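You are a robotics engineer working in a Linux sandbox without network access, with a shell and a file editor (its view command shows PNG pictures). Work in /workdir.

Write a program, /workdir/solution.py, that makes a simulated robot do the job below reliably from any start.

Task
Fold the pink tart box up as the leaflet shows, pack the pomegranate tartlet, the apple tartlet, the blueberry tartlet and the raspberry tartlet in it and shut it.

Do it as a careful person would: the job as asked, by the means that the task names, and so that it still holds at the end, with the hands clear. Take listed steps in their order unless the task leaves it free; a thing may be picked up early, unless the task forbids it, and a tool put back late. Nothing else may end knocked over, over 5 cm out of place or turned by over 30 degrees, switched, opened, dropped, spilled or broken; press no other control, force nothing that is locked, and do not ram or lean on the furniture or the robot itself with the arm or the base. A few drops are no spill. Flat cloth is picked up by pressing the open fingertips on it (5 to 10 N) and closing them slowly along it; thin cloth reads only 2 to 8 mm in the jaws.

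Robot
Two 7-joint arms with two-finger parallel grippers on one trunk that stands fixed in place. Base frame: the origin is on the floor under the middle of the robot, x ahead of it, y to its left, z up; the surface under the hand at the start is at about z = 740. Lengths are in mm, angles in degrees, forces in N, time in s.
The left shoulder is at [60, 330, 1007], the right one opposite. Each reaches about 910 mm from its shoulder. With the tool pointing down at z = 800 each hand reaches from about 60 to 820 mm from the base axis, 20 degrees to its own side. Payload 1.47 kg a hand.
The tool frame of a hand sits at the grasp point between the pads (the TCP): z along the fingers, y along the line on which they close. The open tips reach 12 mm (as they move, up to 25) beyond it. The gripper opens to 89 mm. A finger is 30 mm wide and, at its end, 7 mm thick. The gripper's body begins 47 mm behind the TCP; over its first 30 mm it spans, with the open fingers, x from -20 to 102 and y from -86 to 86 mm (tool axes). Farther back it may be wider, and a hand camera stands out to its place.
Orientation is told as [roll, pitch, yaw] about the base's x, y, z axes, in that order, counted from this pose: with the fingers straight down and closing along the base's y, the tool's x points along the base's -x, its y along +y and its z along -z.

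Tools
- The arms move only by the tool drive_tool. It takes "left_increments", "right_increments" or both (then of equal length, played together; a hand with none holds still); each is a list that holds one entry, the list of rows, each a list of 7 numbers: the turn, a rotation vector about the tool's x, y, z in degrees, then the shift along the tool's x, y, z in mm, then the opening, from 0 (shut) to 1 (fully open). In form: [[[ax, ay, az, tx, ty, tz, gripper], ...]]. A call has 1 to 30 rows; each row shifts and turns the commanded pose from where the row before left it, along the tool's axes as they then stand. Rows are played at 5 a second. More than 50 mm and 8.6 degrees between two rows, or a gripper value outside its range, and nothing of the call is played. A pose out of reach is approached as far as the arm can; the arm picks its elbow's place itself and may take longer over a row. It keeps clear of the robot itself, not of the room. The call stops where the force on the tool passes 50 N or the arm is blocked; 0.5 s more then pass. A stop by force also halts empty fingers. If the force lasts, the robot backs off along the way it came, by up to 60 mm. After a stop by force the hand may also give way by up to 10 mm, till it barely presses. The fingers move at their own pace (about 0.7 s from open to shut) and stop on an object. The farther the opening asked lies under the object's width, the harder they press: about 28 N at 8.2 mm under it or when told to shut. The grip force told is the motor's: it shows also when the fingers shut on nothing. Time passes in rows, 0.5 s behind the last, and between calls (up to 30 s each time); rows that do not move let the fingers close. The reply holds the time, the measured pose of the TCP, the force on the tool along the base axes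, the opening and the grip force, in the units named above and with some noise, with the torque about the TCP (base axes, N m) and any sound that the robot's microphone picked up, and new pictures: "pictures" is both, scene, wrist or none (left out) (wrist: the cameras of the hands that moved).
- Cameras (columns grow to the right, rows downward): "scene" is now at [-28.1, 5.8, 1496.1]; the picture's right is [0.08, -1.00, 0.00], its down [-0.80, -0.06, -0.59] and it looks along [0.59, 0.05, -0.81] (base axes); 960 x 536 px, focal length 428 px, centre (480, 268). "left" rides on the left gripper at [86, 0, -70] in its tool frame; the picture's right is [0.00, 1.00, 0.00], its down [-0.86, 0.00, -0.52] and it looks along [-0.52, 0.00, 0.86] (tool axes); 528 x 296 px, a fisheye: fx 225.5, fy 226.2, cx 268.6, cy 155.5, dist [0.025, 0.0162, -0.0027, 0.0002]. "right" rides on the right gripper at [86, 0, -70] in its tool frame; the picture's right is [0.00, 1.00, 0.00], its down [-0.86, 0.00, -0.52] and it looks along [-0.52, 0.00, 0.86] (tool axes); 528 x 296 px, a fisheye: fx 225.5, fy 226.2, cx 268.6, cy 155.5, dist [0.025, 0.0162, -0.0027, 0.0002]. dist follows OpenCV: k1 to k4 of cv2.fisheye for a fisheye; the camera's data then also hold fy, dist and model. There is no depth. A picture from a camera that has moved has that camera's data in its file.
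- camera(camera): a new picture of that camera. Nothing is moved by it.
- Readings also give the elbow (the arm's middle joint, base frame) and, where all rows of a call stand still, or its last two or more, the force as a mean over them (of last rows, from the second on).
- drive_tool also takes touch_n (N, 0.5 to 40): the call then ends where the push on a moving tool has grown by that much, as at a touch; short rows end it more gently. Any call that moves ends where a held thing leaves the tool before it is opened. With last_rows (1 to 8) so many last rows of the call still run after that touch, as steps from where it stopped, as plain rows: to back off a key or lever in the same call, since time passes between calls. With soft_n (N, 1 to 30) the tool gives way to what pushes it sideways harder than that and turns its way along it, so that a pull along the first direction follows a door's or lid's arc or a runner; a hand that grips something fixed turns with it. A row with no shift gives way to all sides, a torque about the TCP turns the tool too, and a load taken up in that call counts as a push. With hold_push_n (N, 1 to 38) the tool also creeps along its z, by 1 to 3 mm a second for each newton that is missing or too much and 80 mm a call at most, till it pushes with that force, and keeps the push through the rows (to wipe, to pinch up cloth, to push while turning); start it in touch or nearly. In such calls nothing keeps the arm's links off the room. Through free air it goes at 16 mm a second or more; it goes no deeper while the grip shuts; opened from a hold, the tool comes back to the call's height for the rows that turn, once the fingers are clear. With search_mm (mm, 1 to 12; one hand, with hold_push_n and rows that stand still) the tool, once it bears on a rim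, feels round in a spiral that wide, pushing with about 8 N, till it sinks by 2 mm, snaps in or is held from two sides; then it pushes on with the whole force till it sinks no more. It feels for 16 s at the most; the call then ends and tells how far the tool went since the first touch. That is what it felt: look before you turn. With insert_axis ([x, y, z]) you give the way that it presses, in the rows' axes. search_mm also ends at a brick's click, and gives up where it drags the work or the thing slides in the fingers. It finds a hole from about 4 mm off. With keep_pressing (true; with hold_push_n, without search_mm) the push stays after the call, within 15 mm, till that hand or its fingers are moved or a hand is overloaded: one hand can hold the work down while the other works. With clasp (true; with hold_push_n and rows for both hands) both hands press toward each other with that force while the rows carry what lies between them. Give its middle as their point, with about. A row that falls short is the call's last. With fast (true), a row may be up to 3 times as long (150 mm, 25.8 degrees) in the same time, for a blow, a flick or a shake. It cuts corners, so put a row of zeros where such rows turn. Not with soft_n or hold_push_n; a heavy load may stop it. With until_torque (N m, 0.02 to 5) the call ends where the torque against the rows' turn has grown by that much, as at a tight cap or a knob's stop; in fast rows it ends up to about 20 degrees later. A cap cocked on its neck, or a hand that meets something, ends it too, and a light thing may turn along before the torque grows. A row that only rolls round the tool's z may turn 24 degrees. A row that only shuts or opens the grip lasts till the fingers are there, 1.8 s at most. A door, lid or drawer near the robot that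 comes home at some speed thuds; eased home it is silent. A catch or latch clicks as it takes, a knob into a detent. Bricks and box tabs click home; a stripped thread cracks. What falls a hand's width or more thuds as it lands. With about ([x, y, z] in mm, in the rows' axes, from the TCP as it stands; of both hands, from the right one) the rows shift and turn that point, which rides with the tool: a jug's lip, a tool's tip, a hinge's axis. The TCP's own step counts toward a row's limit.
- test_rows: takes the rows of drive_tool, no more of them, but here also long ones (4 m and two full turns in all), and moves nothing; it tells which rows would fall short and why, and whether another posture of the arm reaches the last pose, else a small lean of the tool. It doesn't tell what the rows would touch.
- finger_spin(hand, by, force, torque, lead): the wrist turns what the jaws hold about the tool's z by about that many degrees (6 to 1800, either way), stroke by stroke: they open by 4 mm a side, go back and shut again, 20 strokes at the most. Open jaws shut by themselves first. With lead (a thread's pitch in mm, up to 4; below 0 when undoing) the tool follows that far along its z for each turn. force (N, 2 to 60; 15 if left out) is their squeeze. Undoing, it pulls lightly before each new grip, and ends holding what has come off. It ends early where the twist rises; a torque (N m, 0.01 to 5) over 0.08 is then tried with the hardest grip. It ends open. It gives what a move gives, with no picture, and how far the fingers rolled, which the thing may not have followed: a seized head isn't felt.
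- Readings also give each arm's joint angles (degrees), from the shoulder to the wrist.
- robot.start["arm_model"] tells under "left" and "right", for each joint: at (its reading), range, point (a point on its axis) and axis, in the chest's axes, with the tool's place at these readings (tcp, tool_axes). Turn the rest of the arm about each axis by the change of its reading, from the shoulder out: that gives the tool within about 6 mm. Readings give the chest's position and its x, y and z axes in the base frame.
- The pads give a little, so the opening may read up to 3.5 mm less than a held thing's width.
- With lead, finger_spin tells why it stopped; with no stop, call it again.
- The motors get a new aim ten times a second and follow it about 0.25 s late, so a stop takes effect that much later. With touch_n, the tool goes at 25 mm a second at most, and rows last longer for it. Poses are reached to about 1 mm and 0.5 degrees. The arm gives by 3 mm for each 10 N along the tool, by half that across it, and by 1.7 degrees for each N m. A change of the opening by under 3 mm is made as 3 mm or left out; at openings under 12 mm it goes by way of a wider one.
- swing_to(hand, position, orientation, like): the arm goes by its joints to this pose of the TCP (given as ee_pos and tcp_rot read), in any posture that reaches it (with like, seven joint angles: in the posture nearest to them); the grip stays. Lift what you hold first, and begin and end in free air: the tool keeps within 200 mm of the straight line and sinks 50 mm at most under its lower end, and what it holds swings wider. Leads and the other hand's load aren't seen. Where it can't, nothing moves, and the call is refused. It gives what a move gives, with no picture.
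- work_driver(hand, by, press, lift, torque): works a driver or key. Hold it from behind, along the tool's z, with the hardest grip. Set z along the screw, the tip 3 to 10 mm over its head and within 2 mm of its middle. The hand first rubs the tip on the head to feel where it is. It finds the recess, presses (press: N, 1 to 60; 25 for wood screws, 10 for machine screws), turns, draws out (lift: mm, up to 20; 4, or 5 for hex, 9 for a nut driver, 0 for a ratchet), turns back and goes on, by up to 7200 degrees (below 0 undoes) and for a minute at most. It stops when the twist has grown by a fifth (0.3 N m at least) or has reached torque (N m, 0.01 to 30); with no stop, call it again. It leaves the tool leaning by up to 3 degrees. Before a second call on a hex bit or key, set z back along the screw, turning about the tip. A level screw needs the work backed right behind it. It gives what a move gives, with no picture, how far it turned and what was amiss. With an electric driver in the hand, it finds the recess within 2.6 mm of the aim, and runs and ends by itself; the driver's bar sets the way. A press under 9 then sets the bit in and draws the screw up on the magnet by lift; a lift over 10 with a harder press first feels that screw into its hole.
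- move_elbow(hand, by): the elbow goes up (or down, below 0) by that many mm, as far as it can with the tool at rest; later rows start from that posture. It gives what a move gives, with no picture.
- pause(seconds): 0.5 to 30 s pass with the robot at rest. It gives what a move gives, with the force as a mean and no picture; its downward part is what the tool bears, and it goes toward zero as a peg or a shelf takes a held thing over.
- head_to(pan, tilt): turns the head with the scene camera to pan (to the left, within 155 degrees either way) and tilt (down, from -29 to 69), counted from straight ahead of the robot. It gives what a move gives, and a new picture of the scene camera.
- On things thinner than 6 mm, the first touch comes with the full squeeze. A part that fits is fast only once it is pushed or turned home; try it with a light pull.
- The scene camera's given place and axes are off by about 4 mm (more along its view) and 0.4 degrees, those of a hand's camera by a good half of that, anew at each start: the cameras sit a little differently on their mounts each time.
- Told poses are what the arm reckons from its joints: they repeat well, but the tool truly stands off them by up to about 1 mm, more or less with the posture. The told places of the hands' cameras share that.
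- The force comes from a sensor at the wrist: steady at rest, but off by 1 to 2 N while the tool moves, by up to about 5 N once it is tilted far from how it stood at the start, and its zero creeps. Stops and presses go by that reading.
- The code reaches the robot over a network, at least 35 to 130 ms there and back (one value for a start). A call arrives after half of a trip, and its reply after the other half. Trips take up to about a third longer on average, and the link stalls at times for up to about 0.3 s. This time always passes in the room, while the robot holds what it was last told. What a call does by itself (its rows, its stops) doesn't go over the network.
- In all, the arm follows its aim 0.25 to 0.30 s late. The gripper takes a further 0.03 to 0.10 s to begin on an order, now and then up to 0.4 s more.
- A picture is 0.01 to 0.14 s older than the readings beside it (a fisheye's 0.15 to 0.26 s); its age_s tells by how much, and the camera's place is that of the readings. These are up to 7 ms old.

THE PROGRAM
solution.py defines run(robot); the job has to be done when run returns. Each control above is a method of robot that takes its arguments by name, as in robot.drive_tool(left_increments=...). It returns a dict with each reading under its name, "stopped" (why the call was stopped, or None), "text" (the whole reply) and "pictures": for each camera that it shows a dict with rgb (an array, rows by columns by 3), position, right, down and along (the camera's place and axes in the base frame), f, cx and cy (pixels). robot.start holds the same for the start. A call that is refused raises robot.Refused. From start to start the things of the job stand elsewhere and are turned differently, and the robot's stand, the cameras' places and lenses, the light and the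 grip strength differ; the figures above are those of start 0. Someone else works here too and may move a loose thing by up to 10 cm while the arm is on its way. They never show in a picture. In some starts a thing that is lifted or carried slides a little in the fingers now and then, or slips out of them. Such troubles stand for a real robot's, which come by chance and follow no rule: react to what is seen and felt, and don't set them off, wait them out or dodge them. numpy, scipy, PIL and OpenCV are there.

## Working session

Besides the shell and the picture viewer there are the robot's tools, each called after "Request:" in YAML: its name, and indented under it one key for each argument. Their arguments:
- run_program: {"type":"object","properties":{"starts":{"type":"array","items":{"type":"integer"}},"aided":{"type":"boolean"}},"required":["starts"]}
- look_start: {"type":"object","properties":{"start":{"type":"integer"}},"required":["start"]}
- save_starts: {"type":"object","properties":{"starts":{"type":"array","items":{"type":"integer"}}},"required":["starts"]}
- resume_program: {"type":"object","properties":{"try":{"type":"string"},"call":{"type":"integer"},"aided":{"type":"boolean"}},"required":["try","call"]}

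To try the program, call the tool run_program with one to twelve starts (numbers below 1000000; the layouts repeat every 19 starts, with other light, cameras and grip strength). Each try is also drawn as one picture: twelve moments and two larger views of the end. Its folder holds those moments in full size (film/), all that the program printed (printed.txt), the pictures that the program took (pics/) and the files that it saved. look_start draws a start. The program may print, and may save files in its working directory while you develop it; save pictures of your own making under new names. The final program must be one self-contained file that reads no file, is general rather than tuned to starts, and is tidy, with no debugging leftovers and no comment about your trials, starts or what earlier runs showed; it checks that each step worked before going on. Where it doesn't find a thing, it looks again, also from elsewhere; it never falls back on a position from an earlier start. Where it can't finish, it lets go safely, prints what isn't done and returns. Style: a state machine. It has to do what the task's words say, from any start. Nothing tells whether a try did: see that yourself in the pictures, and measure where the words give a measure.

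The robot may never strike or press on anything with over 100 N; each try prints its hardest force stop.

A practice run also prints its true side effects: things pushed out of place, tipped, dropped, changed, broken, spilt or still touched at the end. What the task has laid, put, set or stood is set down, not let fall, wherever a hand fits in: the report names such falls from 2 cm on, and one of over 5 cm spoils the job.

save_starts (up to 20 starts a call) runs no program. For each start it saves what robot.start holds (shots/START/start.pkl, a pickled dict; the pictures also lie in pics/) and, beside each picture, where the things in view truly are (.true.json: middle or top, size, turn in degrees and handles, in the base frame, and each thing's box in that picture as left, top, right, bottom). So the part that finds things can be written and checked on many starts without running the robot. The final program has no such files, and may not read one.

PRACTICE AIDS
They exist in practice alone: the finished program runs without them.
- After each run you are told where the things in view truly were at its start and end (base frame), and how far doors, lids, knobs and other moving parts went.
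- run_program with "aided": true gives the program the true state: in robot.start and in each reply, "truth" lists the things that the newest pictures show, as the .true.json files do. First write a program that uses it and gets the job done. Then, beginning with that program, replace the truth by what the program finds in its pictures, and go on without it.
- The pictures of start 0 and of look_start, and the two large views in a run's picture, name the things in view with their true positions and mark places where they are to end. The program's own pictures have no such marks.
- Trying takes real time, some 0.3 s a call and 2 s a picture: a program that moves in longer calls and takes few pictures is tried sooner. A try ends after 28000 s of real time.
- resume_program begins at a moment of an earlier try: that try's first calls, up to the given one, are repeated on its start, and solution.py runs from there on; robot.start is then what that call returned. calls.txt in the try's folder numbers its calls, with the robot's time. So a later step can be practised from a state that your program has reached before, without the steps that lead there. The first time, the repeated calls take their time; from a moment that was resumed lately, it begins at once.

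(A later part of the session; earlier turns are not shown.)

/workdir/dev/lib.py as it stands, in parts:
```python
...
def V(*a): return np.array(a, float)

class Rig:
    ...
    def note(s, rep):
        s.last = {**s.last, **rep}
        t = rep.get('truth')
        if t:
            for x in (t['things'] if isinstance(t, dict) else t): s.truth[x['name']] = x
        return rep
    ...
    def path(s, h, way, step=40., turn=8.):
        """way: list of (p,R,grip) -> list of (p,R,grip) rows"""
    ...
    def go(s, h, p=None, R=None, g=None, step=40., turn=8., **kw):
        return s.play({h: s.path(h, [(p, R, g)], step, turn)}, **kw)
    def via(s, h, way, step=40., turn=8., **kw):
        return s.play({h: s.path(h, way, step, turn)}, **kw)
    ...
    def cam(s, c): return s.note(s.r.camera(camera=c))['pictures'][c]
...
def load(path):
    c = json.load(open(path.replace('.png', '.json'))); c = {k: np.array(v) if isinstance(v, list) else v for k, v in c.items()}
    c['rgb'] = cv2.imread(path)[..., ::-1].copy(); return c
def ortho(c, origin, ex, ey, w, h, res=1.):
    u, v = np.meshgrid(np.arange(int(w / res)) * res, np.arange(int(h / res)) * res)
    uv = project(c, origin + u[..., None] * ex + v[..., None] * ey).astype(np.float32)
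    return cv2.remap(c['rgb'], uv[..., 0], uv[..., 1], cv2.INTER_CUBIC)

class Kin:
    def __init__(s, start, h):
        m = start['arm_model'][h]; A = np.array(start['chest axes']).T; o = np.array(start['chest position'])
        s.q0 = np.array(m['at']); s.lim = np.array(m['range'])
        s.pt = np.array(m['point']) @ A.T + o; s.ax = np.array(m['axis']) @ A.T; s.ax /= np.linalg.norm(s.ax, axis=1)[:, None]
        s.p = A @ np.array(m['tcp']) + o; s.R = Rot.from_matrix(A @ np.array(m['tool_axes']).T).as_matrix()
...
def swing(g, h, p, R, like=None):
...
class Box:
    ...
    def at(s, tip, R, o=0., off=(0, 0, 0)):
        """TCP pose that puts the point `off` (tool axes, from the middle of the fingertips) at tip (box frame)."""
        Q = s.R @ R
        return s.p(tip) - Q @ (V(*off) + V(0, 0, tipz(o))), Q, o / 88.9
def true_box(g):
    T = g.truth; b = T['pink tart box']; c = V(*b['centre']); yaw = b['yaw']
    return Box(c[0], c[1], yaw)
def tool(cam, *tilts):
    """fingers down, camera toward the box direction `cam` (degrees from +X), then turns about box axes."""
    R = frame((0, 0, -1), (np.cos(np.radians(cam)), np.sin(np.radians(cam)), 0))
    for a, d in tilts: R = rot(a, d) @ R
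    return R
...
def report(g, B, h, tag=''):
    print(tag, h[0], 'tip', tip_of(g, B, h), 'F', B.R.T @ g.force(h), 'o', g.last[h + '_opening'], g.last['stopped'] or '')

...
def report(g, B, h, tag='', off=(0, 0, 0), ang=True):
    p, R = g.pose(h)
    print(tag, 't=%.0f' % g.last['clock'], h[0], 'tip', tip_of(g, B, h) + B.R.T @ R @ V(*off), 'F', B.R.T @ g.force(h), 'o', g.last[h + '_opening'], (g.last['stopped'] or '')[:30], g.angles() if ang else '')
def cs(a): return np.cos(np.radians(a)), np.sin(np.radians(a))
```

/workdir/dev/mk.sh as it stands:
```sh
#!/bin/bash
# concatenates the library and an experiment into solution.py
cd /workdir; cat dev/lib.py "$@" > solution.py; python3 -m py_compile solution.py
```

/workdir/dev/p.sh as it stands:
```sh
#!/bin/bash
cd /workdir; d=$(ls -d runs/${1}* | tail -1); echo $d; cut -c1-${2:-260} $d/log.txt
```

Request:
run_program:
  starts: [0]
  aided: true

```text
start 0: the program ran to its end; ended at 20 s after 9 calls; force stops 0; side effects: none; picture: runs/009_start0/film.png
truly, at the start (base frame, mm): pink tart box middle [473.0, -86.0, 741.0], turned -3.0 degrees; pomegranate tartlet middle [685.0, 151.0, 761.0], turned -86.0 degrees; pink tart box inside top [473.0, -84.0, 743.0], turned -3.0 degrees; apple tartlet middle [692.0, 59.0, 761.0], turned -46.0 degrees; blueberry tartlet middle [699.0, -32.0, 761.0], turned -6.0 degrees; raspberry tartlet middle [706.0, -124.0, 761.0], turned 34.0 degrees; pink tart box left lid wing middle [383.0, 152.0, 741.0], turned to 0.0 degrees (shut 90.0, open 0.0); pink tart box lid middle [485.0, 143.0, 741.0], turned to 0.0 degrees (shut 90.0, open 0.0); pink tart box lid flap middle [491.0, 251.0, 741.0], turned to 0.0 degrees (shut 90.0, open 0.0);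 pink tart box back wall middle [479.0, 31.0, 741.0], turned to -0.0 degrees (shut 90.0, open 0.0); pink tart box left back ear middle [367.0, 37.0, 741.0], turned to 0.0 degrees (shut 90.0, open 0.0); lolly stick middle [570.0, 360.0, 795.0], turned -90.0 degrees; pink tart box front wall middle [466.0, -203.0, 741.0], turned to -0.0 degrees (shut 90.0, open 0.0); pink tart box wall top middle [465.0, -232.0, 741.0], turned to -0.0 degrees (shut 90.0, open 0.0); pink tart box left front ear middle [354.0, -197.0, 741.0], turned to -0.0 degrees (shut 90.0, open 0.0); pink tart box right lid wing middle [587.0, 141.0, 741.0], turned to 0.0 degrees (shut 90.0, open 0.0)
truly, at the end (base frame, mm): pink tart box middle [488.0, -83.0, 741.0], turned -3.0 degrees; pomegranate tartlet middle [685.0, 151.0, 761.0], turned -86.0 degrees; pink tart box inside top [488.0, -81.0, 743.0], turned -3.0 degrees; apple tartlet middle [692.0, 59.0, 761.0], turned -46.0 degrees; blueberry tartlet middle [699.0, -32.0, 761.0], turned -6.0 degrees; raspberry tartlet middle [706.0, -124.0, 761.0], turned 34.0 degrees; pink tart box left side middle [376.0, -78.0, 742.0], turned to 0.0 degrees (shut 90.0, open 0.0); pink tart box left front ear middle [371.0, -195.0, 742.0], turned to 0.1 degrees (shut 90.0, open 0.0); pink tart box left back ear middle [382.0, 39.0, 742.0], turned to 0.1 degrees (shut 90.0, open 0.0); pink tart box front wall middle [483.0, -200.0, 742.0], turned to 0.0 degrees (shut 90.0, open 0.0); pink tart box back wall middle [493.0, 34.0, 741.0], turned to 0.0 degrees (shut 90.0, open 0.0); pink tart box wall top middle [481.0, -229.0, 742.0], turned to -0.0 degrees (shut 90.0, open 0.0); pink tart box inner wall middle [480.0, -257.0, 742.0], turned to -0.0 degrees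 (shut 90.0, open 0.0); pink tart box right side middle [600.0, -88.0, 742.0], turned to 0.0 degrees (shut 90.0, open 0.0); pink tart box left lid wing middle [397.0, 154.0, 742.0], turned to 0.0 degrees (shut 90.0, open 0.0); pink tart box right front ear middle [594.0, -205.0, 742.0], turned to 0.0 degrees (shut 90.0, open 0.0)
truly, parts that move: pink tart box left lid wing turns from 90 (shut) to 0 (open) degrees: 0 at the start, 0 to 0 on the way, 0 at the end; pink tart box lid turns from 90 (shut) to 0 (open) degrees: 0 at the start, 0 to 0 on the way, 0 at the end; pink tart box lid flap turns from 90 (shut) to 0 (open) degrees: 0 at the start, 0 to 0 on the way, 0 at the end; pink tart box back wall turns from 90 (shut) to 0 (open) degrees: -0 at the start, -0 to -0 on the way, 0 at the end; pink tart box left back ear turns from 90 (shut) to 0 (open) degrees: 0 at the start, 0 to 0.1 on the way, 0.1 at the end; pink tart box front wall turns from 90 (shut) to 0 (open) degrees: -0 at the start, -0 to -0 on the way, 0 at the end; pink tart box wall top turns from 90 (shut) to 0 (open) degrees: -0 at the start, -0 to -0 on the way, -0 at the end; pink tart box left front ear turns from 90 (shut) to 0 (open) degrees: -0 at the start, -0 to 0.1 on the way, 0.1 at the end
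```

```bash
cd /workdir; dev/p.sh; python3 dev/sheet.py -s=-4: -c 2 -w 600
```

```text
runs/009_start0
swing right t=7.5 [ 23.9 -13.7  14.4 134.1   2.4  57.7 129.7] 0.0 -> [25.1, -13.4, 13.3, 133.8, 2.0, 58.0, 130.1] [373.5 -80.8 950.6] None
 t=11 r tip [-97.5  -0.1   1.7] F [ 0.1 -0.1  0.5] o 88.9 stopped in row 6 (right hand):  | [473.0, -86.0, 741.0] -3.0 0
 t=13 r tip [-96.7   0.2   1.5] F [-7.5 -8.6 28.7] o 89.7   | [472.0, -85.0, 741.0] -3.0 0
[-0.11, 0.64, 0.13]
 t=15 r tip [-91.2   3.   -2.8] F [-0.3  0.5 16.6] o 76.0   | [476.0, -83.0, 741.0] -3.0 0
[-0.06, 0.41, 0.01] 8.5
 t=17 r tip [-92.    3.1  -5.1] F [-1.1 -0.9  3.3] o 65.9 stopped in row 4 (right hand):  | [478.0, -83.0, 741.0] -3.0 0
[0.01, -0.07, -0.02] 0.1
 t=20 r tip [-95.4  -0.   66.5] F [ 0.  -0.2 -0.1] o 88.9   | [488.0, -83.0, 741.0] -3.0 0
runs/009_start0 ['008_right', '009_right', '009_scene', '011_right']
```

View /workdir/v/a.png

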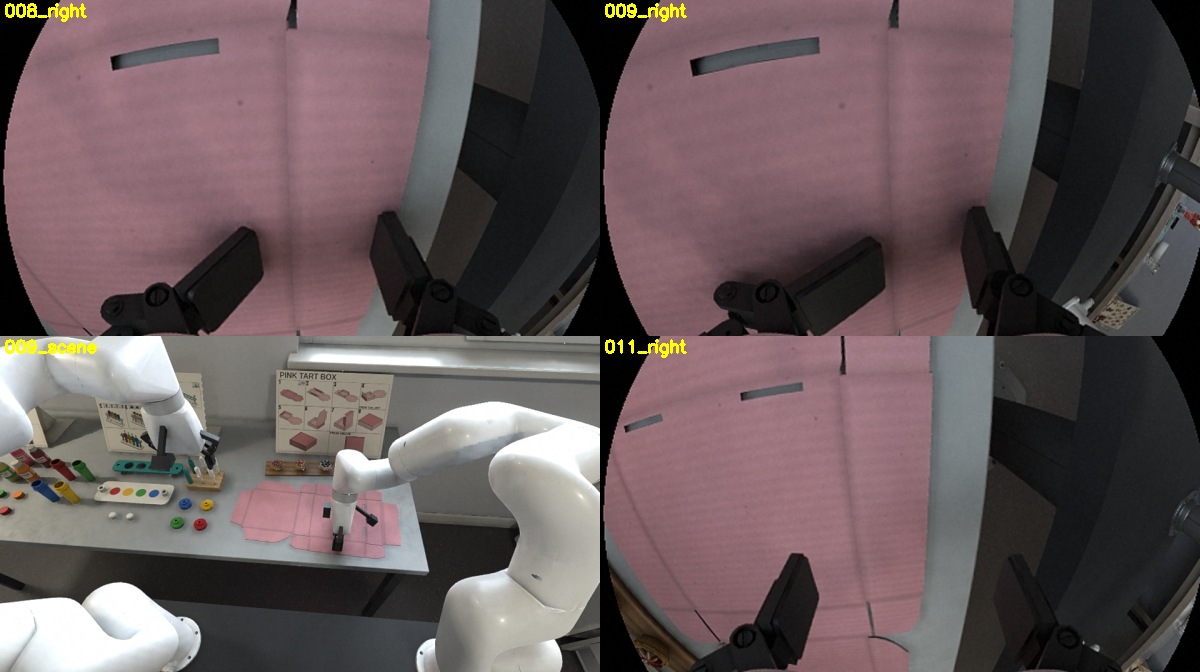

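```bash
cd /workdir
cat > dev/e4.py <<'EOF'
def run(robot):
    g = Rig(robot); B = Box(473, -86, -3)
    RL = tool(90); RP = tool(0, ('y', -40)); Y = -60
    g.go('right', g=0)
    swing(g, 'left', *B.at((0, 150, 150), RL)[:2])
    g.go('left', *B.at((20, 70, 12), RL, 88.9))
    g.go('left', *B.at((20, 70, 0), RL, 88.9), step=2, touch_n=3)
    B = Box(400, -86, 0)
    g.via('left', [(None, None)] * 3 + [B.at((20, 70, 3.8), RL, 88.9)] + [(None, None)] * 3, step=15, hold_push_n=12, keep_pressing=True, pictures='both'); report(g, B, 'left')
    B = true_box(g)
    off = V(15, 0, 0)
    P = lambda r, a: B.at((-86.6 - r * cs(a)[0], Y, 1.5 + r * cs(a)[1]), RP, 0, off)
    swing(g, 'right', *B.at((-170, Y, 100), RP)[:2])
    g.via('right', [B.at((-150, Y, -18), RP, 0, off), B.at((-127, Y, -18), RP, 0, off)], step=25, pictures='both'); report(g, B, 'right', 'under', off)
    a0 = -20
    for top in (0, 20, 45, 90, 120, 150):
        for a in sorted({(top + max(a0, top - 40)) / 2, top}):
            way = [P(40, b) for b in np.arange(a0, a, 10)[1:]] + [P(40, a)]; a0 = a
            g.via('right', way + way[-1:] * 2, pictures='wrist'); report(g, B, 'right', f'push {a}', off)
        back = max(-20, top - 70)
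        way = [P(40, b) for b in np.arange(a0, back, -10)[1:]] + [P(40, back)]; a0 = back
        g.via('right', way + way[-1:] * 2, pictures='wrist'); report(g, B, 'right', f'back {back}', off)
    robot.pause(seconds=5); g.cam('right'); report(g, B, 'right', 'later', off); g.cam('scene')
EOF
dev/mk.sh dev/e4.py
```

```text
(no output)
```

Request:
run_program:
  starts: [0]
  aided: true

```text
start 0: the program ran to its end; ended at 62 s after 28 calls; force stops 0; side effects: tart box is still touched; tart box left side is still touched; picture: runs/010_start0/film.png
truly, at the start (base frame, mm): pink tart box middle [473.0, -86.0, 741.0], turned -3.0 degrees; pomegranate tartlet middle [685.0, 151.0, 761.0], turned -86.0 degrees; pink tart box inside top [473.0, -84.0, 743.0], turned -3.0 degrees; apple tartlet middle [692.0, 59.0, 761.0], turned -46.0 degrees; blueberry tartlet middle [699.0, -32.0, 761.0], turned -6.0 degrees; raspberry tartlet middle [706.0, -124.0, 761.0], turned 34.0 degrees; pink tart box left lid wing middle [383.0, 152.0, 741.0], turned to 0.0 degrees (shut 90.0, open 0.0); pink tart box lid middle [485.0, 143.0, 741.0], turned to 0.0 degrees (shut 90.0, open 0.0); pink tart box lid flap middle [491.0, 251.0, 741.0], turned to 0.0 degrees (shut 90.0, open 0.0); pink tart box back wall middle [479.0, 31.0, 741.0], turned to -0.0 degrees (shut 90.0, open 0.0); pink tart box left back ear middle [367.0, 37.0, 741.0], turned to 0.0 degrees (shut 90.0, open 0.0); lolly stick middle [570.0, 360.0, 795.0], turned -90.0 degrees; pink tart box front wall middle [466.0, -203.0, 741.0], turned to -0.0 degrees (shut 90.0, open 0.0); pink tart box wall top middle [465.0, -232.0, 741.0], turned to -0.0 degrees (shut 90.0, open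 0.0); pink tart box left front ear middle [354.0, -197.0, 741.0], turned to -0.0 degrees (shut 90.0, open 0.0); pink tart box right lid wing middle [587.0, 141.0, 741.0], turned to 0.0 degrees (shut 90.0, open 0.0)
truly, at the end (base frame, mm): pink tart box middle [425.0, -90.0, 741.0], turned 3.0 degrees; pink tart box inside top [425.0, -89.0, 743.0], turned 3.0 degrees; apple tartlet middle [692.0, 59.0, 761.0], turned -46.0 degrees; blueberry tartlet middle [699.0, -32.0, 761.0], turned -6.0 degrees; raspberry tartlet middle [706.0, -124.0, 761.0], turned 34.0 degrees; pink tart box back wall middle [419.0, 27.0, 741.0], turned to 0.0 degrees (shut 90.0, open 0.0); pink tart box left side middle [331.0, -95.0, 766.0], turned to 73.3 degrees (shut 90.0, open 0.0); pink tart box left front ear middle [337.0, -212.0, 766.0], turned to 0.0 degrees (shut 90.0, open 0.0); pink tart box left back ear middle [326.0, 22.0, 766.0], turned to 0.1 degrees (shut 90.0, open 0.0); pink tart box right back ear middle [531.0, 32.0, 742.0], turned to 1.3 degrees (shut 90.0, open 0.0); pink tart box right side middle [537.0, -85.0, 742.0], turned to 0.1 degrees (shut 90.0, open 0.0); pink tart box front wall middle [431.0, -208.0, 742.0], turned to 0.0 degrees (shut 90.0, open 0.0); pink tart box lid middle [414.0, 139.0, 742.0], turned to -0.0 degrees (shut 90.0, open 0.0); pink tart box wall top middle [432.0, -236.0, 742.0], turned to 0.0 degrees (shut 90.0, open 0.0); pink tart box inner wall middle [433.0, -265.0, 742.0], turned to -0.0 degrees (shut 90.0, open 0.0); pink tart box right lid wing middle [516.0, 147.0, 742.0], turned to 0.3 degrees (shut 90.0, open 0.0)
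truly, parts that move: pink tart box left lid wing turns from 90 (shut) to 0 (open) degrees: 0 at the start, 0 to 0 on the way, 0 at the end; pink tart box lid turns from 90 (shut) to 0 (open) degrees: 0 at the start, 0 to 0 on the way, -0 at the end; pink tart box lid flap turns from 90 (shut) to 0 (open) degrees: 0 at the start, 0 to 0 on the way, 0 at the end; pink tart box back wall turns from 90 (shut) to 0 (open) degrees: -0 at the start, -0 to 3.5 on the way, 0 at the end; pink tart box left back ear turns from 90 (shut) to 0 (open) degrees: 0 at the start, 0 to 1.4 on the way, 0.1 at the end; pink tart box front wall turns from 90 (shut) to 0 (open) degrees: -0 at the start, -0 to -0 on the way, 0 at the end; pink tart box wall top turns from 90 (shut) to 0 (open) degrees: -0 at the start, -0 to -0 on the way, 0 at the end; pink tart box left front ear turns from 90 (shut) to 0 (open) degrees: -0 at the start, -0 to -0 on the way, 0 at the end
```

```bash
cd /workdir; dev/p.sh; python3 dev/sheet.py scene -s=-3: -c 3 -w 600 --crop 280,130,760,420
```

```text
runs/010_start0
swing left t=7.6 [ 17.7   8.8  15.3 115.6  -2.8  55.9 121.4] 0.0 -> [17.8, 8.7, 15.1, 115.8, -2.5, 55.8, 121.1] [480.4  63.8 914.3] None
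 t=14 l tip [27.5 67.9  2.9] F [ 3.6  2.1 13.8] o 90.5   | [422.0, -89.0, 741.0] 0.0 0
swing right t=19.9 [ 52.7 -56.7  30.  181.  -22.5  37.   90. ] 0.1592 -> [81.3, -49.8, -10.9, 180.9, -62.1, 55.1, 114.2] [ 235.9 -149.1  858.4] None
under t=22 r tip [-127.3  -59.9  -18.5] F [ 0.2  0.7 -0.4] o 0.0   | [422.0, -89.0, 741.0] 0.0 0
push -10.0 t=23 r tip [-127.   -60.8   -6.4] F [-2.2 -0.5 -1.9] o 0.0  L=6 | [422.0, -89.0, 741.0] 0.0 0
push 0 t=24 r tip [-127.3  -60.6    0.9] F [-1.8 -0.1 -3.5] o 0.0  back=1 L=10 Rbe=1 | [422.0, -89.0, 743.0] 0.0 1
back -20 t=26 r tip [-124.8  -60.1  -11.8] F [-0.4  0.9 -0.7] o 0.0  L=3 Rbe=1 | [422.0, -90.0, 741.0] 0.0 0
push 0.0 t=27 r tip [-127.4  -61.1    0.8] F [-1.3 -0.1 -3.4] o 0.0  back=1 L=10 Rbe=1 | [422.0, -90.0, 743.0] 0.0 1
push 20 t=29 r tip [-125.5  -60.5   14.3] F [-2.6  0.5 -4. ] o 0.0  back=3 Lbe=1 L=18 Rbe=3 | [423.0, -90.0, 747.0] 0.0 3
back -20 t=31 r tip [-124.3  -59.9  -12. ] F [ 0.2  0.3 -0.2] o 0.0  Lbe=1 L=5 Rbe=1 | [422.0, -90.0, 741.0] 0.0 0
push 25.0 t=33 r tip [-125.   -61.3   17.8] F [-2.5 -0.2 -4.1] o 0.0  back=4 Lbe=1 L=19 Rbe=3 | [423.0, -90.0, 747.0] 1.0 3
push 45 t=34 r tip [-117.1  -61.9   29.1] F [-3.9 -1.2 -3. ] o 0.0  back=3 Lbe=1 L=36 Rbe=3 | [424.0, -91.0, 746.0] 1.0 3
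back -20 t=36 r tip [-124.7  -60.6  -12.1] F [ 0.3  0.4 -0.2] o 0.0  Lbe=1 L=15 Rbe=1 | [422.0, -90.0, 741.0] 1.0 0
push 70.0 t=39 r tip [-102.8  -62.2   37.1] F [-4.8 -2.4 -1.9] o 0.0  back=1 Lbe=1 L=60 Rbe=1 | [425.0, -91.0, 742.0] 2.0 1
push 90 t=41 r tip [-89.1 -61.8  40.8] F [-4.6 -1.6 -0.2] o 0.0  Lbe=1 L=81 Rbe=1 | [425.0, -91.0, 741.0] 2.0 0
back 20 t=43 r tip [-124.5  -60.3   15.3] F [ 0.1  0.5 -0.2] o 0.0  Lbe=1 L=40 Rbe=1 | [425.0, -91.0, 741.0] 2.0 0
push 100.0 t=46 r tip [-81.1 -60.   41.1] F [-4.2 -0.7  2.1] o 0.0  Lbe=1 L=92 Rbe=1 | [425.0, -91.0, 741.0] 2.0 0
push 120 t=47 r tip [-67.6 -59.5  37.2] F [-3.3  1.2  2.9] o 0.0  Lbe=1 L=113 Rbe=1 | [425.0, -91.0, 741.0] 2.0 0
back 50 t=50 r tip [-112.8  -60.4   31.7] F [ 0.2  0.4 -0.4] o 0.0  Lbe=1 L=57 Rbe=1 | [425.0, -91.0, 741.0] 2.0 0
push 130.0 t=52 r tip [-61.6 -59.2  33.6] F [-3.3  0.7  4.4] o 0.0  Lbe=1 L=124 Rbe=1 | [425.0, -91.0, 741.0] 2.0 0
push 150 t=54 r tip [-55.3 -58.5  29.8] F [-14.5  -2.9  25.3] o 0.0  L=133 Rbe=1 | [425.0, -90.0, 741.0] 3.0 0
back 80 t=56 r tip [-94.1 -60.2  40.8] F [-0.1  0.3 -0.1] o 0.0  L=73 Rbe=1 | [425.0, -90.0, 741.0] 3.0 0
later t=56 r tip [-94.1 -60.2  40.8] F [-0.1  0.3 -0.1] o 0.0  L=73 Rbe=1 | [425.0, -90.0, 741.0] 3.0 0
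runs/010_start0 ['006_scene', '009_scene', '036_scene']
```

View /workdir/v/a.png

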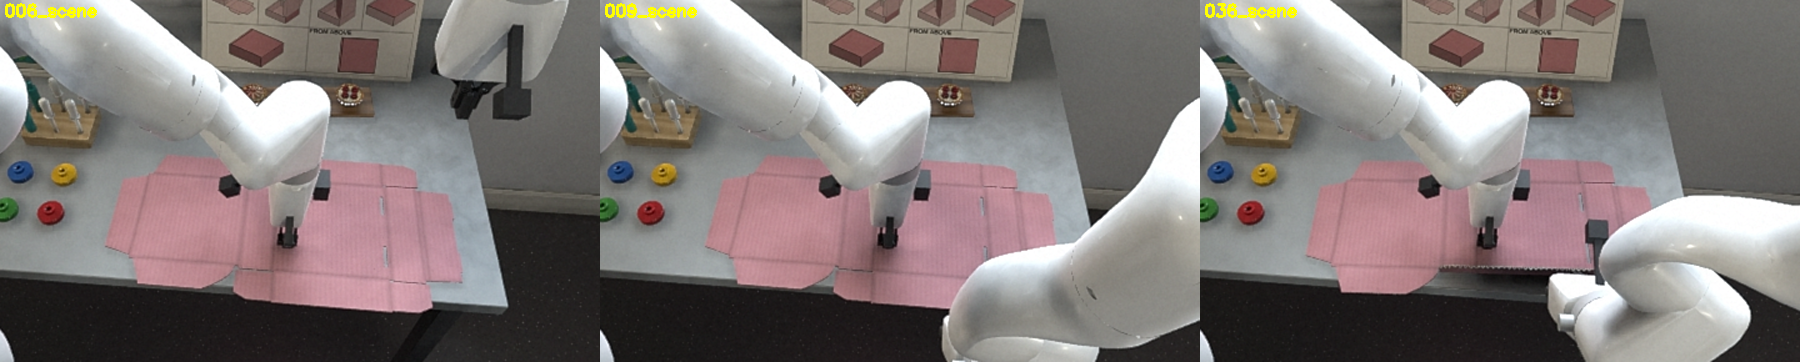

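```bash
cd /workdir
python3 - <<'EOF'
import pickle
d=pickle.load(open('/workdir/shots/0/start.pkl','rb'))
open('/workdir/dev/lib.py','a').write('\nSTART = '+repr({k:d[k] for k in ('arm_model','chest axes','chest position')})+'\n')
EOF
cat >> dev/lib.py <<'EOF'
def support(R, n, wx=15., wy=13.): return abs(R[:, 0] @ n) * wx + abs(R[:, 1] @ n) * wy
def peek(g, *cams):
    for c in cams: g.cam(c)
EOF
cat > dev/e5.py <<'EOF'
def run(robot):
    g = Rig(robot); B = Box(425, -90, 3); h = 'right'
    RP = tool(0, ('y', -40)); Y = -60; off = V(15, 0, 0)
    P = lambda r, a: B.at((-86.6 - r * cs(a)[0], Y, 1.5 + r * cs(a)[1]), RP, 0, off)
    for top, dwell in ((138, 0), (138, 6), (155, 2)):
        g.via(h, [P(40, b) for b in (95, 110, 125, top, top)], pictures='wrist'); report(g, B, h, f'push {top}', off)
        if dwell: g.note(robot.pause(seconds=dwell)); report(g, B, h, f'dwell', off, False)
        g.via(h, [P(40, b) for b in (125, 105, 85, 70, 70)], pictures='wrist'); report(g, B, h, f'back', off)
    g.note(robot.pause(seconds=6)); g.cam(h); report(g, B, h, f'later', off)
    RE = tool(-90, ('x', 10))
    g.go(h, *B.at((-130, -110, 110), RP))
    swing(g, h, *B.at((-130, -130, 110), RE)[:2])
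    def E(e, r=38, a=80, z=14):
        c, s = cs(e); d = V(s, -c, 0); n = V(-c, -s, 0)
        return B.at(V(-86.6 - 35 * cs(a)[0], -88.3, z) + r * d + n * (1.5 + support(RE, n)), RE)
    g.via(h, [B.at((-130, -130, 60), RE), E(-25)], pictures='wrist'); report(g, B, h, 'ear')
    e0 = -25
    for top, back in ((90, 30), (135, 50), (160, 60)):
        g.via(h, [E(e) for e in np.arange(e0, top, 15)[1:]] + [E(top)] * 2, pictures='wrist'); report(g, B, h, f'ear {top}')
        g.via(h, [E(e) for e in np.arange(top, back, -15)[1:]] + [E(back)] * 2, pictures='wrist'); report(g, B, h, f'back {back}'); e0 = back
    g.cam('scene')
EOF
dev/mk.sh dev/e5.py
```

```text
(no output)
```

Request:
resume_program:
  try: "010_start0"
  call: 28
  aided: true

```text
start 0: the program ran to its end; ended at 107 s after 20 calls; force stops 0; side effects: tart box is still touched; picture: runs/011_start0/film.png
truly, at the start (base frame, mm): pink tart box middle [473.0, -86.0, 741.0], turned -3.0 degrees; pomegranate tartlet middle [685.0, 151.0, 761.0], turned -86.0 degrees; pink tart box inside top [473.0, -84.0, 743.0], turned -3.0 degrees; apple tartlet middle [692.0, 59.0, 761.0], turned -46.0 degrees; blueberry tartlet middle [699.0, -32.0, 761.0], turned -6.0 degrees; raspberry tartlet middle [706.0, -124.0, 761.0], turned 34.0 degrees; pink tart box left lid wing middle [383.0, 152.0, 741.0], turned to 0.0 degrees (shut 90.0, open 0.0); pink tart box lid middle [485.0, 143.0, 741.0], turned to 0.0 degrees (shut 90.0, open 0.0); pink tart box lid flap middle [491.0, 251.0, 741.0], turned to 0.0 degrees (shut 90.0, open 0.0); pink tart box back wall middle [479.0, 31.0, 741.0], turned to -0.0 degrees (shut 90.0, open 0.0); pink tart box left back ear middle [367.0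, 37.0, 741.0], turned to 0.0 degrees (shut 90.0, open 0.0); lolly stick middle [570.0, 360.0, 795.0], turned -90.0 degrees; pink tart box front wall middle [466.0, -203.0, 741.0], turned to -0.0 degrees (shut 90.0, open 0.0); pink tart box wall top middle [465.0, -232.0, 741.0], turned to -0.0 degrees (shut 90.0, open 0.0); pink tart box left front ear middle [354.0, -197.0, 741.0], turned to -0.0 degrees (shut 90.0, open 0.0); pink tart box right lid wing middle [587.0, 141.0, 741.0], turned to 0.0 degrees (shut 90.0, open 0.0)
truly, at the end (base frame, mm): pink tart box middle [425.0, -87.0, 741.0], turned 6.0 degrees; pomegranate tartlet middle [685.0, 151.0, 761.0], turned -86.0 degrees; pink tart box inside top [425.0, -86.0, 743.0], turned 6.0 degrees; apple tartlet middle [692.0, 59.0, 761.0], turned -46.0 degrees; blueberry tartlet middle [699.0, -32.0, 761.0], turned -6.0 degrees; raspberry tartlet middle [706.0, -124.0, 761.0], turned 34.0 degrees; pink tart box left front ear middle [369.0, -186.0, 775.0], turned to 82.7 degrees (shut 90.0, open 0.0); pink tart box back wall middle [412.0, 29.0, 741.0], turned to 0.0 degrees (shut 90.0, open 0.0); pink tart box front wall middle [439.0, -204.0, 742.0], turned to 0.0 degrees (shut 90.0, open 0.0); pink tart box wall top middle [442.0, -232.0, 742.0], turned to -0.0 degrees (shut 90.0, open 0.0); pink tart box inner wall middle [445.0, -261.0, 742.0], turned to -0.0 degrees (shut 90.0, open 0.0); pink tart box left back ear middle [318.0, 18.0, 765.0], turned to -1.2 degrees (shut 90.0, open 0.0); pink tart box right back ear middle [524.0, 41.0, 742.0], turned to 1.2 degrees (shut 90.0, open 0.0); pink tart box left side middle [331.0, -98.0, 766.0], turned to 71.6 degrees (shut 90.0, open 0.0); pink tart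 box right side middle [537.0, -75.0, 742.0], turned to 0.1 degrees (shut 90.0, open 0.0); pink tart box lid middle [400.0, 141.0, 741.0], turned to -0.0 degrees (shut 90.0, open 0.0)
truly, parts that move: pink tart box left lid wing turns from 90 (shut) to 0 (open) degrees: 0 at the start, 0 to 0 on the way, 0 at the end; pink tart box lid turns from 90 (shut) to 0 (open) degrees: 0 at the start, 0 to 0 on the way, -0 at the end; pink tart box lid flap turns from 90 (shut) to 0 (open) degrees: 0 at the start, 0 to 0 on the way, 0 at the end; pink tart box back wall turns from 90 (shut) to 0 (open) degrees: -0 at the start, -0 to 3.5 on the way, 0 at the end; pink tart box left back ear turns from 90 (shut) to 0 (open) degrees: 0 at the start, -1.2 to 1.4 on the way, -1.2 at the end; pink tart box front wall turns from 90 (shut) to 0 (open) degrees: -0 at the start, -0 to -0 on the way, 0 at the end; pink tart box wall top turns from 90 (shut) to 0 (open) degrees: -0 at the start, -0 to -0 on the way, -0 at the end; pink tart box left front ear turns from 90 (shut) to 0 (open) degrees: -0 at the start, -1.2 to 160.3 on the way, 82.7 at the end
```

```bash
cd /workdir; dev/p.sh; python3 dev/sheet.py -s=-6: -c 3 -w 528
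```

```text
runs/011_start0
push 138 t=64 r tip [-60.2 -58.9  32.8] F [-10.7  -0.4  14.6] o 0.0  L=130 Rbe=1 | [426.0, -90.0, 741.0] 3.0 0
back t=66 r tip [-99.7 -59.5  39.2] F [ 0.2  0.3 -0.3] o 0.0  L=72 Rbe=1 | [426.0, -90.0, 741.0] 3.0 0
push 138 t=67 r tip [-60.1 -59.   32.1] F [-10.7  -1.2  13.8] o 0.0  L=130 Rbe=1 | [426.0, -89.0, 741.0] 4.0 0
dwell t=74 r tip [-59.9 -59.   32.1] F [-10.2  -1.3  13.5] o 0.0  
back t=75 r tip [-100.2  -60.    39.2] F [ 0.4  0.2 -0.5] o 0.0  L=76 Rbe=1 | [426.0, -89.0, 741.0] 4.0 0
push 155 t=77 r tip [-53.4 -57.2  30.9] F [-3.5 -0.1  3.6] o 0.0 stopped in row 5 (left hand):  Lbe=-1 Lfe=-1 L=134 Rbe=1 | [427.0, -86.0, 741.0] 7.0 0
dwell t=80 r tip [-53.4 -57.2  30.8] F [-3.9 -1.4  4.6] o 0.0  
back t=81 r tip [-99.4 -60.6  37.9] F [ 0.4  0.2 -0.3] o 0.0  Lbe=-1 Lfe=-1 L=78 Rbe=1 | [427.0, -86.0, 741.0] 7.0 0
later t=88 r tip [-99.5 -60.6  37.9] F [ 0.3  0.3 -0.5] o 0.0  Lbe=-1 Lfe=-1 L=78 Rbe=1 | [426.0, -87.0, 741.0] 6.0 0
  !! ['right hand out of reach, approached as far as the arm can: row 2 (row 2: joint 4 at its end (1 is at the shoulder); short by 19.0 mm and 0.0 degrees)']
swing right t=92.3 [  8.2 -38.4   7.9 166.6  19.   51.   89.5] 0.0 -> [7.6, -38.6, 8.6, 166.7, 19.6, 51.1, 89.0] [ 302.4 -230.5  873.8] None
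ear t=94 r tip [-126.3 -114.2   13.3] F [ 0.5 -0.2  0. ] o 0.0  Lbe=-1 Lfe=-1 L=78 Rbe=1 | [426.0, -87.0, 741.0] 6.0 0
ear 90 t=96 r tip [ -54.9 -104.6   14.1] F [ 0.  -1.6  0. ] o 0.0  Lbe=-1 Lfe=91 L=86 Rbe=1 | [426.0, -87.0, 741.0] 6.0 0
back 30 t=98 r tip [ -91.3 -131.5   13.8] F [ 0.4 -0.2 -0.2] o 0.0  Lbe=-1 Lfe=45 L=78 Rbe=1 | [426.0, -87.0, 741.0] 6.0 0
ear 135 t=100 r tip [-51.  -76.5  14.1] F [ 0.8 -0.6  0.1] o 0.0  Lbe=-1 Lfe=136 L=77 Rbe=1 | [426.0, -87.0, 741.0] 6.0 0
back 50 t=102 r tip [ -77.5 -128.7   13.8] F [ 0.4 -0.1 -0.2] o 0.0  Lbe=-1 Lfe=70 L=76 Rbe=1 | [426.0, -87.0, 741.0] 6.0 0
ear 160 t=104 r tip [-62.1 -59.1  14.5] F [ 1.  -0.2  0. ] o 0.0  Lbe=-1 Lfe=160 L=72 Rbe=1 | [426.0, -87.0, 741.0] 6.0 0
back 60 t=107 r tip [ -70.5 -125.2   14.1] F [ 0.5 -0.3 -0.4] o 0.0  Lbe=-1 Lfe=83 L=72 Rbe=1 | [425.0, -87.0, 741.0] 6.0 0
runs/011_start0 ['057_right', '058_right', '060_right', '061_right', '062_right', '064_scene']
```

View /workdir/v/a.png

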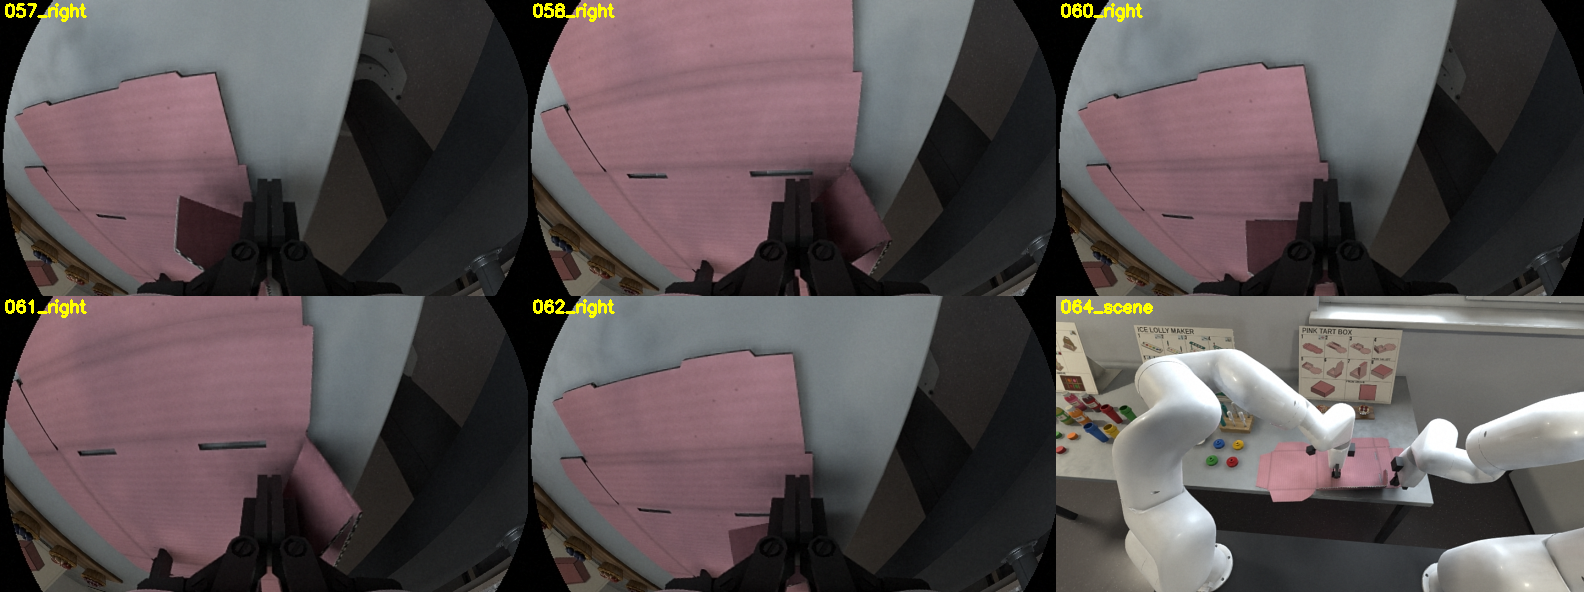

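```bash
cd /workdir
cat > dev/t3.py <<'EOF'
import sys; sys.path.insert(0,'dev')
from lib import *
ims=[]
for s in range(19):
    c=load(f'shots/{s}/pics/000_scene.png')
    im=ortho(c,V(900,650,740),V(0,-1,0),V(-1,0,0),1200,900,3.)[...,::-1].copy()
    for x in range(100,900,100): cv2.line(im,(0,(900-x)//3),(400,(900-x)//3),(0,200,200) if x%500 else (0,0,255),1) if x in (200,300,500) else 0
    for y in (-400,-200,0,200,400): cv2.line(im,((650-y)//3,0),((650-y)//3,300),(0,200,200) if y else (0,0,255),1)
    cv2.putText(im,str(s),(4,20),0,.7,(0,255,0),2); ims.append(im)
ims.append(ims[0]*0)
cv2.imwrite('v/a.png',np.vstack([np.hstack(ims[r*5:r*5+5]) for r in range(4)]))
EOF
python3 dev/t3.py
```

```text
(no output)
```

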